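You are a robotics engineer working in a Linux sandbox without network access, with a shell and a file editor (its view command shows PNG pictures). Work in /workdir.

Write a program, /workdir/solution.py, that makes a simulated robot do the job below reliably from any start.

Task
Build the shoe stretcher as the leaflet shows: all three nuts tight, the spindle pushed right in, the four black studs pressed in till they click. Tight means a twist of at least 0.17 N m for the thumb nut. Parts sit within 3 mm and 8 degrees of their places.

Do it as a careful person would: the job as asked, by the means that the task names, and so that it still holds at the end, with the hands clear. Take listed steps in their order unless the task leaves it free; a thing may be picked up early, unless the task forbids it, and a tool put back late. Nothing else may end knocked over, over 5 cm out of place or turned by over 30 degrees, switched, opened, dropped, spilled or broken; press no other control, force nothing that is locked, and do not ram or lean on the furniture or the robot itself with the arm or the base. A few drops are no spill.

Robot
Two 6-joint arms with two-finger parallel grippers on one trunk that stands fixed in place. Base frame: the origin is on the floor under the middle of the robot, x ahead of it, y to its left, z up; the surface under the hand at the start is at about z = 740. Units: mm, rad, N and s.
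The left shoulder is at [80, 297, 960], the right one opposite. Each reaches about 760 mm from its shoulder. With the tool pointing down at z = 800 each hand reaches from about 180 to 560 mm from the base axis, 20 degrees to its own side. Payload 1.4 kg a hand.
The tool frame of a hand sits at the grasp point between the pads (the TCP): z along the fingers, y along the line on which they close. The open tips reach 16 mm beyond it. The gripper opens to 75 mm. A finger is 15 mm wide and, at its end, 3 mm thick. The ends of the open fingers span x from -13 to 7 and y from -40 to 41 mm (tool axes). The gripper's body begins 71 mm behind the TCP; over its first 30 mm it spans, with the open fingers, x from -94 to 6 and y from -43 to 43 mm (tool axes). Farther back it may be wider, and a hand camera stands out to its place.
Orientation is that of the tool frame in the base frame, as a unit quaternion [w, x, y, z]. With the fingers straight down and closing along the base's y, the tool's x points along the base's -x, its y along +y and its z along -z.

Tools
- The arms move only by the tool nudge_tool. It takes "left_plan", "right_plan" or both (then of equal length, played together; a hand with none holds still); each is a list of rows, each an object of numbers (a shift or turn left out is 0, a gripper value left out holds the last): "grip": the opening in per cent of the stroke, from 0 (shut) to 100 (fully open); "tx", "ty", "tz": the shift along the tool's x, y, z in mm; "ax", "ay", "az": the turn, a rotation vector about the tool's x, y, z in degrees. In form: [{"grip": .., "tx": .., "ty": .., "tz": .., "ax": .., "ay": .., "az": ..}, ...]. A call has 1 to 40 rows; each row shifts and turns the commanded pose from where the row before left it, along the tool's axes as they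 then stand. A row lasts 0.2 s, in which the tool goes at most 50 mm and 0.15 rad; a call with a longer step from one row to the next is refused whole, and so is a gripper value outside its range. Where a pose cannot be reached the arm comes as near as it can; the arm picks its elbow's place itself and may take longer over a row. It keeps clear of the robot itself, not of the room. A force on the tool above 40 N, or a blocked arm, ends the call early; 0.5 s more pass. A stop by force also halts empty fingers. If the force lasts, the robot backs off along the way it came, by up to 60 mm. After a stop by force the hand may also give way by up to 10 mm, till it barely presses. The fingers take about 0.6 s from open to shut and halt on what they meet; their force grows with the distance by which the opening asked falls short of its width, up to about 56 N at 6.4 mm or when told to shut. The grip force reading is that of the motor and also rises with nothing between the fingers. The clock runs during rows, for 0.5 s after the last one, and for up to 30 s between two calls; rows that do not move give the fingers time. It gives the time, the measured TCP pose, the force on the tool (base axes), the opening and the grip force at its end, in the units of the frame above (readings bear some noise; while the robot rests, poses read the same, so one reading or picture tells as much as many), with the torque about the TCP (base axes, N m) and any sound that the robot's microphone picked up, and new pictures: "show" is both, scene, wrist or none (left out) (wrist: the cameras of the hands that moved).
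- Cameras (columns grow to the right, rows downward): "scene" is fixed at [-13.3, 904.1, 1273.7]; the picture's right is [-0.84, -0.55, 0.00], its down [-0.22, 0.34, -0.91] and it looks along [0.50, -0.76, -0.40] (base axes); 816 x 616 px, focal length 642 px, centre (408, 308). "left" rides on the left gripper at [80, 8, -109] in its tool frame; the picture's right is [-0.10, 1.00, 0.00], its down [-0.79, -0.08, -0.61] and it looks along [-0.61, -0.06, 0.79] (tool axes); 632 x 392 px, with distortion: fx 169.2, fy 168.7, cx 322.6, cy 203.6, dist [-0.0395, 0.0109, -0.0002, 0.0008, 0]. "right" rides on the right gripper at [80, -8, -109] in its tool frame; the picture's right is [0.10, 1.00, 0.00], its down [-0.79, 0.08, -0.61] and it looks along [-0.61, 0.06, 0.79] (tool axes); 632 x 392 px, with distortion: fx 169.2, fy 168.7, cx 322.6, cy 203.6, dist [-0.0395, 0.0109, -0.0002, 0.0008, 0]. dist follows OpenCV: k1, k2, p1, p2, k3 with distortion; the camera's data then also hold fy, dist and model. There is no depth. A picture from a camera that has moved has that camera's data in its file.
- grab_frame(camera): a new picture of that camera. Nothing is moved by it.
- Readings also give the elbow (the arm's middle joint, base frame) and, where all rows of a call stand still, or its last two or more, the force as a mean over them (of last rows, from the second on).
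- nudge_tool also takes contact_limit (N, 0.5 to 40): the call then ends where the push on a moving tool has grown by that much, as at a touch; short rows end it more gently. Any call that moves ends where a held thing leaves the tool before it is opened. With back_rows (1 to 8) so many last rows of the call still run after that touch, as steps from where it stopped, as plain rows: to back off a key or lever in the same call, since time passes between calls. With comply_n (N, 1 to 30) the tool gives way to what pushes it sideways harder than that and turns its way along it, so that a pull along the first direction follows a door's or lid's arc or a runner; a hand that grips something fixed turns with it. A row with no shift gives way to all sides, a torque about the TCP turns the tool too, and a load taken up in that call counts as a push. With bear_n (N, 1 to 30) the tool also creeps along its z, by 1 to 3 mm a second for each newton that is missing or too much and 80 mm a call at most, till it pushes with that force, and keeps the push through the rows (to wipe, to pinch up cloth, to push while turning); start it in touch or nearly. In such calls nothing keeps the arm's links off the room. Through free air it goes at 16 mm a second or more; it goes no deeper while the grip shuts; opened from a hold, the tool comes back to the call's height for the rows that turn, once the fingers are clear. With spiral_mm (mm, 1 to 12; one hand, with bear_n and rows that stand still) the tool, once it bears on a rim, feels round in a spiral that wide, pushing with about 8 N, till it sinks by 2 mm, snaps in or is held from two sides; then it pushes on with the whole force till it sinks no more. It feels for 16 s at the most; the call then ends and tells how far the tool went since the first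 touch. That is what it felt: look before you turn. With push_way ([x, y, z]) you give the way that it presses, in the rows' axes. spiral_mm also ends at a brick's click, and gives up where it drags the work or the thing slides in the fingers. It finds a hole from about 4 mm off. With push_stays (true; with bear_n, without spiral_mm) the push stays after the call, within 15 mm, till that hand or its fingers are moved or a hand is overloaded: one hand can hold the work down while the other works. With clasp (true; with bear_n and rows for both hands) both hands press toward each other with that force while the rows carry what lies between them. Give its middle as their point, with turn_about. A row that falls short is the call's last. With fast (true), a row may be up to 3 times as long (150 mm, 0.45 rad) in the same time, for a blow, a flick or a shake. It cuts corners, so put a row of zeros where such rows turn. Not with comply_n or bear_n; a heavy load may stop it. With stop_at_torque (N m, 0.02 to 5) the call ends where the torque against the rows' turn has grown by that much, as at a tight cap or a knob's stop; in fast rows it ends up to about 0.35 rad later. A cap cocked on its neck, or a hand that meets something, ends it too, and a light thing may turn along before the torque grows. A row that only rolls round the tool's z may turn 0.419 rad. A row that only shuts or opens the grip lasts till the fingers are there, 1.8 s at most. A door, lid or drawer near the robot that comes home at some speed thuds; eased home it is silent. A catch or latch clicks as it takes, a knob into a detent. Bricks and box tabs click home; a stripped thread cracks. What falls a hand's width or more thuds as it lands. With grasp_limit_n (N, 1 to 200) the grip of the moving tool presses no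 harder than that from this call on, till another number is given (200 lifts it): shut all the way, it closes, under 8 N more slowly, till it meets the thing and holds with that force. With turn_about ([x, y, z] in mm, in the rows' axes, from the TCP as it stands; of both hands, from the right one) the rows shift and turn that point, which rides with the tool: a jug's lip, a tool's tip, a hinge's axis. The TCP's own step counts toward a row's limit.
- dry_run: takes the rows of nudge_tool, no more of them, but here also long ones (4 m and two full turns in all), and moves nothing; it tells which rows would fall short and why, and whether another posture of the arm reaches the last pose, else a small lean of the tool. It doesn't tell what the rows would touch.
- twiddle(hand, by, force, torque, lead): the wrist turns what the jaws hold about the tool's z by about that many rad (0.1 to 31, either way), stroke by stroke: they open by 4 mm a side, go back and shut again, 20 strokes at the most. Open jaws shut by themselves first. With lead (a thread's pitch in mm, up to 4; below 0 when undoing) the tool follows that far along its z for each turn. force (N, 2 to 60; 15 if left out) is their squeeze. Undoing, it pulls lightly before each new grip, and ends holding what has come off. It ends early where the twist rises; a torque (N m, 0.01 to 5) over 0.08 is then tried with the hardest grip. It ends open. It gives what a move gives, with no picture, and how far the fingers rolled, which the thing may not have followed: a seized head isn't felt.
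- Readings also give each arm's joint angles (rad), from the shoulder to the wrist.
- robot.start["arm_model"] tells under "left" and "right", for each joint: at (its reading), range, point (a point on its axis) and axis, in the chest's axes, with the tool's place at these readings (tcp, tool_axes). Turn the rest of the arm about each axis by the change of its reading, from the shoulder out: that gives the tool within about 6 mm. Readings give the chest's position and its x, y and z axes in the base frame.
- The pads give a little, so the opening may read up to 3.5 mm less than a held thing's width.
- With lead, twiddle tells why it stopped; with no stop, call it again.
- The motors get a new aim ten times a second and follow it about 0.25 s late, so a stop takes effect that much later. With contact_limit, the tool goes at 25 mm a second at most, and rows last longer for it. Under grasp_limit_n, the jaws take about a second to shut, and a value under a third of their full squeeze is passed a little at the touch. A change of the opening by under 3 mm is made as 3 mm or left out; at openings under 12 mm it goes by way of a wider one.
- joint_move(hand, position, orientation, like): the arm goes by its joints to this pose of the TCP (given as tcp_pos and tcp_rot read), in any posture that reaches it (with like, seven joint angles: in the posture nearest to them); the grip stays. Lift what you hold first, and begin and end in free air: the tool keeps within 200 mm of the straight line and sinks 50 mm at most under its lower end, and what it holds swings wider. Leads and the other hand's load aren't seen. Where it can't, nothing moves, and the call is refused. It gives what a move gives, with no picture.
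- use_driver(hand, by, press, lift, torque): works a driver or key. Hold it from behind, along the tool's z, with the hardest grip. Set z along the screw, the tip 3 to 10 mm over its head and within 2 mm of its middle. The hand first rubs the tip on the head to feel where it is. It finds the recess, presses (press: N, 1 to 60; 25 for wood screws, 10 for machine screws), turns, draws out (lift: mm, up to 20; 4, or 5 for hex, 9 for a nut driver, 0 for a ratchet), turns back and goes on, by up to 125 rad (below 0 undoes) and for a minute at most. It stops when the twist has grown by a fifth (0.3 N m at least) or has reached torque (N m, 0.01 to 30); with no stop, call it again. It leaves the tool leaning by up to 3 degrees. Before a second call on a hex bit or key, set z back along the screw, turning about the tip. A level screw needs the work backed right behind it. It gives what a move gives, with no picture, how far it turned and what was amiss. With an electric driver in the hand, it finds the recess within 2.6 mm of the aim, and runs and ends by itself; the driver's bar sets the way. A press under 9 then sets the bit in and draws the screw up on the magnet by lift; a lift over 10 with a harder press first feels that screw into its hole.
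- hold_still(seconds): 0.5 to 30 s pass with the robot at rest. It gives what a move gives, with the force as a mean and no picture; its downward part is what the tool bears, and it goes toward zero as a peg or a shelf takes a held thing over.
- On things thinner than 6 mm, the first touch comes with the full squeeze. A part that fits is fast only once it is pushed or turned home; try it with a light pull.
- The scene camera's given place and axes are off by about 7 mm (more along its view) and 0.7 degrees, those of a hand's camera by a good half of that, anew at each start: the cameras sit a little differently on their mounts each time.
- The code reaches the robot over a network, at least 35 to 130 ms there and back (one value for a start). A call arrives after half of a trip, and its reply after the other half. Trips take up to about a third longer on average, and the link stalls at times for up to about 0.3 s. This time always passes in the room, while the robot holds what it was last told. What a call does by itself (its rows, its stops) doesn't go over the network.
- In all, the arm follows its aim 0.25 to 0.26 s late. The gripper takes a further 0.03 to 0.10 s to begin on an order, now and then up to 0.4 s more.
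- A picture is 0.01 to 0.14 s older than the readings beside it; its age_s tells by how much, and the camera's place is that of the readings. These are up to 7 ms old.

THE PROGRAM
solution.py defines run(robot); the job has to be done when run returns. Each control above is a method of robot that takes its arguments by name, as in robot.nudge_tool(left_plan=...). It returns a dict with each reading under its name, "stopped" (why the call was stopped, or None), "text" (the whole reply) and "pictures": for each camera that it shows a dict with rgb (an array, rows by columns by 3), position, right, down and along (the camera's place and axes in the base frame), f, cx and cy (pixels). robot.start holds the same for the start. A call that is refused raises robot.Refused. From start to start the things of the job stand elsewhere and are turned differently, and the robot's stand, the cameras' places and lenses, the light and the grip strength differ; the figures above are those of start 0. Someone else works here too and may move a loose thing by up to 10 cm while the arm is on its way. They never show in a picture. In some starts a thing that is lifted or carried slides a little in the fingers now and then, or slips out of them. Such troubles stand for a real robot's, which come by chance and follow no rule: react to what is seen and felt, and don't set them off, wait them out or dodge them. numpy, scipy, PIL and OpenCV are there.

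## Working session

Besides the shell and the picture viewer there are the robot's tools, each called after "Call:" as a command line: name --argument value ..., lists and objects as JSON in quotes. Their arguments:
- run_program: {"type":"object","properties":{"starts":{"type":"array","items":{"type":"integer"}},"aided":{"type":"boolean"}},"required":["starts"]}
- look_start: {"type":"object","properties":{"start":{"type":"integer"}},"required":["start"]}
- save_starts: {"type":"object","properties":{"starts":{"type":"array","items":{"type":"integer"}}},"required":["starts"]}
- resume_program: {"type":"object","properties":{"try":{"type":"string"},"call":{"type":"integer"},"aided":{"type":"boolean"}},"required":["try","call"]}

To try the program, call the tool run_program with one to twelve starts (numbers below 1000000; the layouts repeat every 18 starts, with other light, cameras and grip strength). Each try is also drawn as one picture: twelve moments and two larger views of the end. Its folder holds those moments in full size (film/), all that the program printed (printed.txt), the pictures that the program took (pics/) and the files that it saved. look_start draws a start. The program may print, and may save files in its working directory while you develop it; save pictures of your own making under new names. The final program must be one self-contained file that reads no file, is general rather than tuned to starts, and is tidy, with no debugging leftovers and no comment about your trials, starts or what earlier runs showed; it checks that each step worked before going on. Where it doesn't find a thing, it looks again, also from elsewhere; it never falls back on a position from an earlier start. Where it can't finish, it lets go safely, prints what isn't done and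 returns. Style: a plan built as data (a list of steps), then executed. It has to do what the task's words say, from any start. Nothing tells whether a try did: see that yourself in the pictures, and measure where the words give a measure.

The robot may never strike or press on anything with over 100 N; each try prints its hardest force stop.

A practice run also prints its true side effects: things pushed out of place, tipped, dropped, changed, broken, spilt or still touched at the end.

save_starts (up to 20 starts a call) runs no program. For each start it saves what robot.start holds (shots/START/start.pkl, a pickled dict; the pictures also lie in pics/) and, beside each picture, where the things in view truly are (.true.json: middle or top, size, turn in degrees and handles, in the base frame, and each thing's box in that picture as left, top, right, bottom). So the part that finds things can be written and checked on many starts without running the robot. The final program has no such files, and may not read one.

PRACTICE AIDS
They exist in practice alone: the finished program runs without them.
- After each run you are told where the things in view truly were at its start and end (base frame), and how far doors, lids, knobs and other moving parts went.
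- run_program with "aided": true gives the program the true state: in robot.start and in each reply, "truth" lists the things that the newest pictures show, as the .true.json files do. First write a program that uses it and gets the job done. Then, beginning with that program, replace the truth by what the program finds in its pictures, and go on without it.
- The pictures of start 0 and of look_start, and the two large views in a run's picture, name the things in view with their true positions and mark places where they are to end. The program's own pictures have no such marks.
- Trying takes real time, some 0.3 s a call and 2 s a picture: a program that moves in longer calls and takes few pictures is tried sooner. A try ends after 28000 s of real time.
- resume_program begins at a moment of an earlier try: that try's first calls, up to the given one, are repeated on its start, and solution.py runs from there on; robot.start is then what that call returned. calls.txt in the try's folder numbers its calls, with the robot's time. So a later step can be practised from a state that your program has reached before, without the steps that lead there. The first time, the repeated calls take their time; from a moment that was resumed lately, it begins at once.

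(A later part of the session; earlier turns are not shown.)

```bash
cd /workdir; cat src/p5_site.py; sed -n 1,140p src/p4_world.py
```

```text
# ---------------------------------------------------------------- the table as a map

CELL, MAP_CORNER, MAP_SIZE = 2.5, np.array([-150.0, -850.0]), np.array([520, 680])
MAP_POINTS = np.moveaxis(np.indices(MAP_SIZE), 0, 2) * CELL + MAP_CORNER
PLATFORM_EDGE, PLATFORM_TOP = 172, 878


def lookup(chart, points):
    cells = np.clip(np.rint((points[..., :2] - MAP_CORNER) / CELL).astype(int), 0, MAP_SIZE - 1)
    return chart[cells[..., 0], cells[..., 1]]


def widen(chart, mm):
    size = 2 * round(mm / CELL) + 1
    return cv2.dilate(chart, cv2.getStructuringElement(cv2.MORPH_ELLIPSE, (size, size)))


def room_in(mask):
    """For each cell of a mask, the distance to its border."""
    return cv2.distanceTransform(mask.astype(np.uint8), cv2.DIST_L2, 5) * CELL


def relief(bodies):
    """The height of whatever is uppermost in each cell: the table, the robot's stand or one of the bodies."""
    chart = np.where(MAP_POINTS[..., 0] < PLATFORM_EDGE, PLATFORM_TOP, TABLE).astype(np.float32)
    for shape, T in bodies:
        for corners, planes in zip(shape.corners, shape.planes):
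            cells = (carry(T, corners)[:, :2] - MAP_CORNER) / CELL
            window = tuple(slice(max(int(a), 0), max(int(b) + 2, 0)) for a, b in zip(cells.min(0), cells.max(0)))
            a, b, c, d = (planes @ inverse(T)).T
            depth = -(MAP_POINTS[window] @ [a, b] + d) + 0.4 * CELL * np.hypot(a, b)
            top = np.where(c > 0, depth / np.maximum(c, 1e-6), np.inf).min(2)
            bottom = np.where(c <= 0, depth / np.minimum(c, -1e-6), -np.inf).max(2)
            chart[window] = np.maximum(chart[window], np.where(top > bottom, top, TABLE))
    return chart


def chart_colour(views, colour):
    """For each cell of the table's plane, the most that any of the views shows of a colour there."""
    points = np.dstack([MAP_POINTS, np.full(MAP_SIZE, TABLE)])
    return np.max([view.chart(view.colours[..., colour].copy(), points) for view in views], axis=0)


def table_room(bare):
    """How far each cell lies inside the edges of the table."""
    mask = cv2.morphologyEx((bare > 0.6).astype(np.uint8), cv2.MORPH_OPEN, np.ones((13, 13)))
    outline = max(cv2.findContours(mask, cv2.RETR_EXTERNAL, cv2.CHAIN_APPROX_SIMPLE)[0], key=cv2.contourArea)
    return room_in(paint([cv2.convexHull(outline)], MAP_SIZE[::-1]))


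def leaflet_pose(bare, white):
    """The leaflet's lower edge is where a white strip of its width rises from bare table."""
    along, ends = np.arange(-200, 201, 20), (-240, -225, 225, 240)
    sheet = np.array([(x, y, 0) for x in along for y in (8, 16, 24)])
    around = np.array([(x, y, 0) for x in along for y in (-8, -16)] + [(x, y, 0) for x in ends for y in (4, 12, 20)] * 2)
    places, contrast, best = MAP_POINTS[260:460:2, 200:480:2].reshape(-1, 1, 2), white - bare, (-1, None)
    for yaw in range(-124, -54, 4):
        inner, outer = (lookup(contrast, places + carry(spin(Z, yaw), points)[:, :2]) for points in (sheet, around))
        score = inner.mean(1) - np.minimum(outer, 0).mean(1) - 2 * np.maximum(outer, 0).mean(1)
        if score.max() > best[0]:
            best = (score.max(), flat(*places[score.argmax(), 0], yaw))
    return best[1] if best[0] > 0.8 else None


# ---------------------------------------------------------------- what is known

def on_table(T, degrees, mm):
    """The covariance, in the axes of T, of sliding and turning on a level surface."""
    M = np.kron(np.eye(2), T[:3, :3].T)
    return M @ scatter((0.02, 0.02, degrees), (mm, mm, 0.03)) @ M.T


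class Thing:
    """A part or fixture. Its holder is a hand, the frame or, on the table, None."""

    def __init__(self, world, kind, T, doubt, holder=None):
        self.world, self.kind, self.shape = world, kind, SHAPES[kind]
        self.slot = world.spare.pop() if world.spare else world.reserve(6)
        self.score, self.credit, self.nearest = 0.0, 0.0, np.inf
        self.place(T, doubt, holder)
        world.things.append(self)

    def place(self, T, doubt, holder=None):
        self.holder, self.local = holder, inverse(holder.pose()) @ T if holder else T
        self.world.doubt[self.slot, :] = self.world.doubt[:, self.slot] = 0
        self.unsettle(doubt)

    def unsettle(self, doubt):
        self.world.doubt[self.slot, self.slot] += doubt

    def pose(self):
        return self.holder.pose() @ self.local if self.holder else self.local

    def riders(self):
        return [thing for thing in self.world.things if thing.holder is self]

    def load(self):
        return [(rider.kind, rider.local) for rider in self.riders()]

    def middle(self):
        return carry(self.pose(), self.shape.middle)

    def sway(self):
        """How the thing moves with each unknown of the world."""
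        J = self.holder.sway() if self.holder else np.zeros((6, len(self.world.doubt)))
        J[:, self.slot] += twist_map(self.pose())
        return J

    def play(self, degrees, mm):
        """The covariance of the ways in which it may have been moved."""
        if isinstance(self.holder, Arm):
            down, sideways = self.pose()[2, :3], np.clip(self.shape.radius / 45, 0, 1) ** 2
            sag = np.pad(np.outer(down, down), (3, 0)) * (1 - sideways ** 2) * mm ** 2 / 4
            return scatter(degrees, sideways * mm / 2) + sag
        return scatter(degrees / 4, mm / 4) if self.holder else on_table(self.pose(), degrees, mm)


class Arm:
    """An arm's readings, and the calibration that turns them into the true pose of its tool."""

    SPREAD = np.r_[[1.2 * DEG] * 5, 2.5 * DEG, [2.0] * 3, [0.25 * DEG] * 3, [1.0] * 3, np.array([0.1, 0.3, 0.4]) * DEG]
    SAG_JOINTS, SAG = (1, 3, 4), np.array([0.06, 0.45, 0.85]) * DEG
    SLACK = scatter(0.13, 0.45)

    def __init__(self, world, name):
        self.world, self.name, self.side = world, name, SIDES[name]
        self.slot, self.slack = world.reserve(len(self.SPREAD)), world.reserve(6)
        world.doubt[self.slot, self.slot] = np.diag(self.SPREAD ** 2)
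        world.doubt[self.slack, self.slack] = self.SLACK
        self.reading, self.opening, self.mount, self.tone, self.known = None, 75.0, None, None, None

    def read(self, reply):
        w, x, y, z = reply[f"{self.name}_tcp_rot"]
        reading = pose(reply[f"{self.name}_tcp_pos"], Rotation.from_quat([x, y, z, w]).as_matrix())
        if self.reading is not None:
            mm, degrees = gap_between(self.reading, reading)
            keep, world = np.exp(-0.15 * np.sqrt(mm + 3 * degrees)), self.world
            world.errors[self.slack] *= keep
            world.doubt[self.slack, :] *= keep
            world.doubt[:, self.slack] *= keep
            world.doubt[self.slack, self.slack] += (1 - keep ** 2) * self.SLACK
        self.reading, self.opening, self.known = reading, reply[f"{self.name}_gripper_width"], None
        self.force = np.array(reply[f"{self.name}_force"], float)
        self.torque = np.array(reply[f"{self.name}_ft_torque"], float)

    def _terms(self, q):
        """The stand's pose, the joints' errors, the tool's offset and the levers of the hand's weight."""
        errors, frames = self.world.errors[self.slot], arm_chain(self.side, q)
        tilt = np.r_[self.world.errors[self.world.tilt], 0]
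        stand = shift(*errors[6:9]) @ spin(tilt, 1 / DEG, arm_base(0))
        weight = carry(frames[5], -70 * Z)
        levers = np.array([np.cross(Z, weight - frames[j][:3, 3]) @ frames[j][:3, int(j < 4)] / 100
                           for j in self.SAG_JOINTS])
        offsets = errors[:6].copy()
        offsets[list(self.SAG_JOINTS)] += levers * (self.SAG + errors[15:])
        return stand, offsets, nudge(errors[9:15] + self.world.errors[self.slack]), levers

    def pose(self):
        if self.known is None:
            q = arm_joints(self.side, self.reading)
            stand, offsets, tool, levers = self._terms(q)
            frames = [stand @ F for F in arm_chain(self.side, q + offsets)]
            T, J = frames[6] @ tool, np.zeros((6, len(self.world.doubt)))
            joints = np.array([twist_map(F)[:, axis] for F, axis in zip(frames, JOINT_AXES)]).T
            J[:, self.world.tilt] = twist_map(pose(arm_base(0)))[:, :2]
            J[:, self.slot] = np.c_[joints, np.eye(6)[:, 3:], twist_map(T), joints[:, self.SAG_JOINTS] * levers]
            J[:, self.slack] = twist_map(T)
            self.known = T, J
        return self.known[0]

    def pose_for(self, reading):
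        """Where the tool truly is when the arm reads so."""
        q = arm_joints(self.side, reading)
        stand, offsets, tool, _ = self._terms(q)
        return stand @ arm_chain(self.side, q + offsets)[6] @ tool

    def play(self, mm):
        """The covariance of the tool's own error when a thing is seen so far off its place."""
        return scatter(0.03 * mm, 0.3 * mm)

    def sway(self):
        self.pose()
        return self.known[1].copy()

    def bearing(self, spot):
        """The direction from the shoulder to a spot, in degrees."""
        return np.arctan2(*(spot - arm_base(self.side))[1::-1]) / DEG

    def station(self, place, yaw, tilt):
        """A tool pose given for the left arm, mirrored for the right one."""
        return tool_pose(np.multiply(place, (1, self.side, 1)), yaw * self.side, tilt)

    def joints_for(self, tools):
        """Roughly what the joints read when the tool truly is at each of these poses."""
        stand, offsets, tool, _ = self._terms(np.array([0, 0.6, 1.7, 0.85, 0, 0]))
        return arm_joints(self.side, inverse(stand) @ tools @ inverse(tool)) - offsets

    def reading_for(self, T, force=(0, 0, 0)):
        """The command under which the tool truly is at T, while its soft joints let it push with a force."""
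        stand, offsets, tool, _ = self._terms(arm_joints(self.side, T))
        q = arm_joints(self.side, inverse(stand) @ T @ inverse(tool), 0.25) - offsets
        *frames, end = arm_chain(self.side, q)
```

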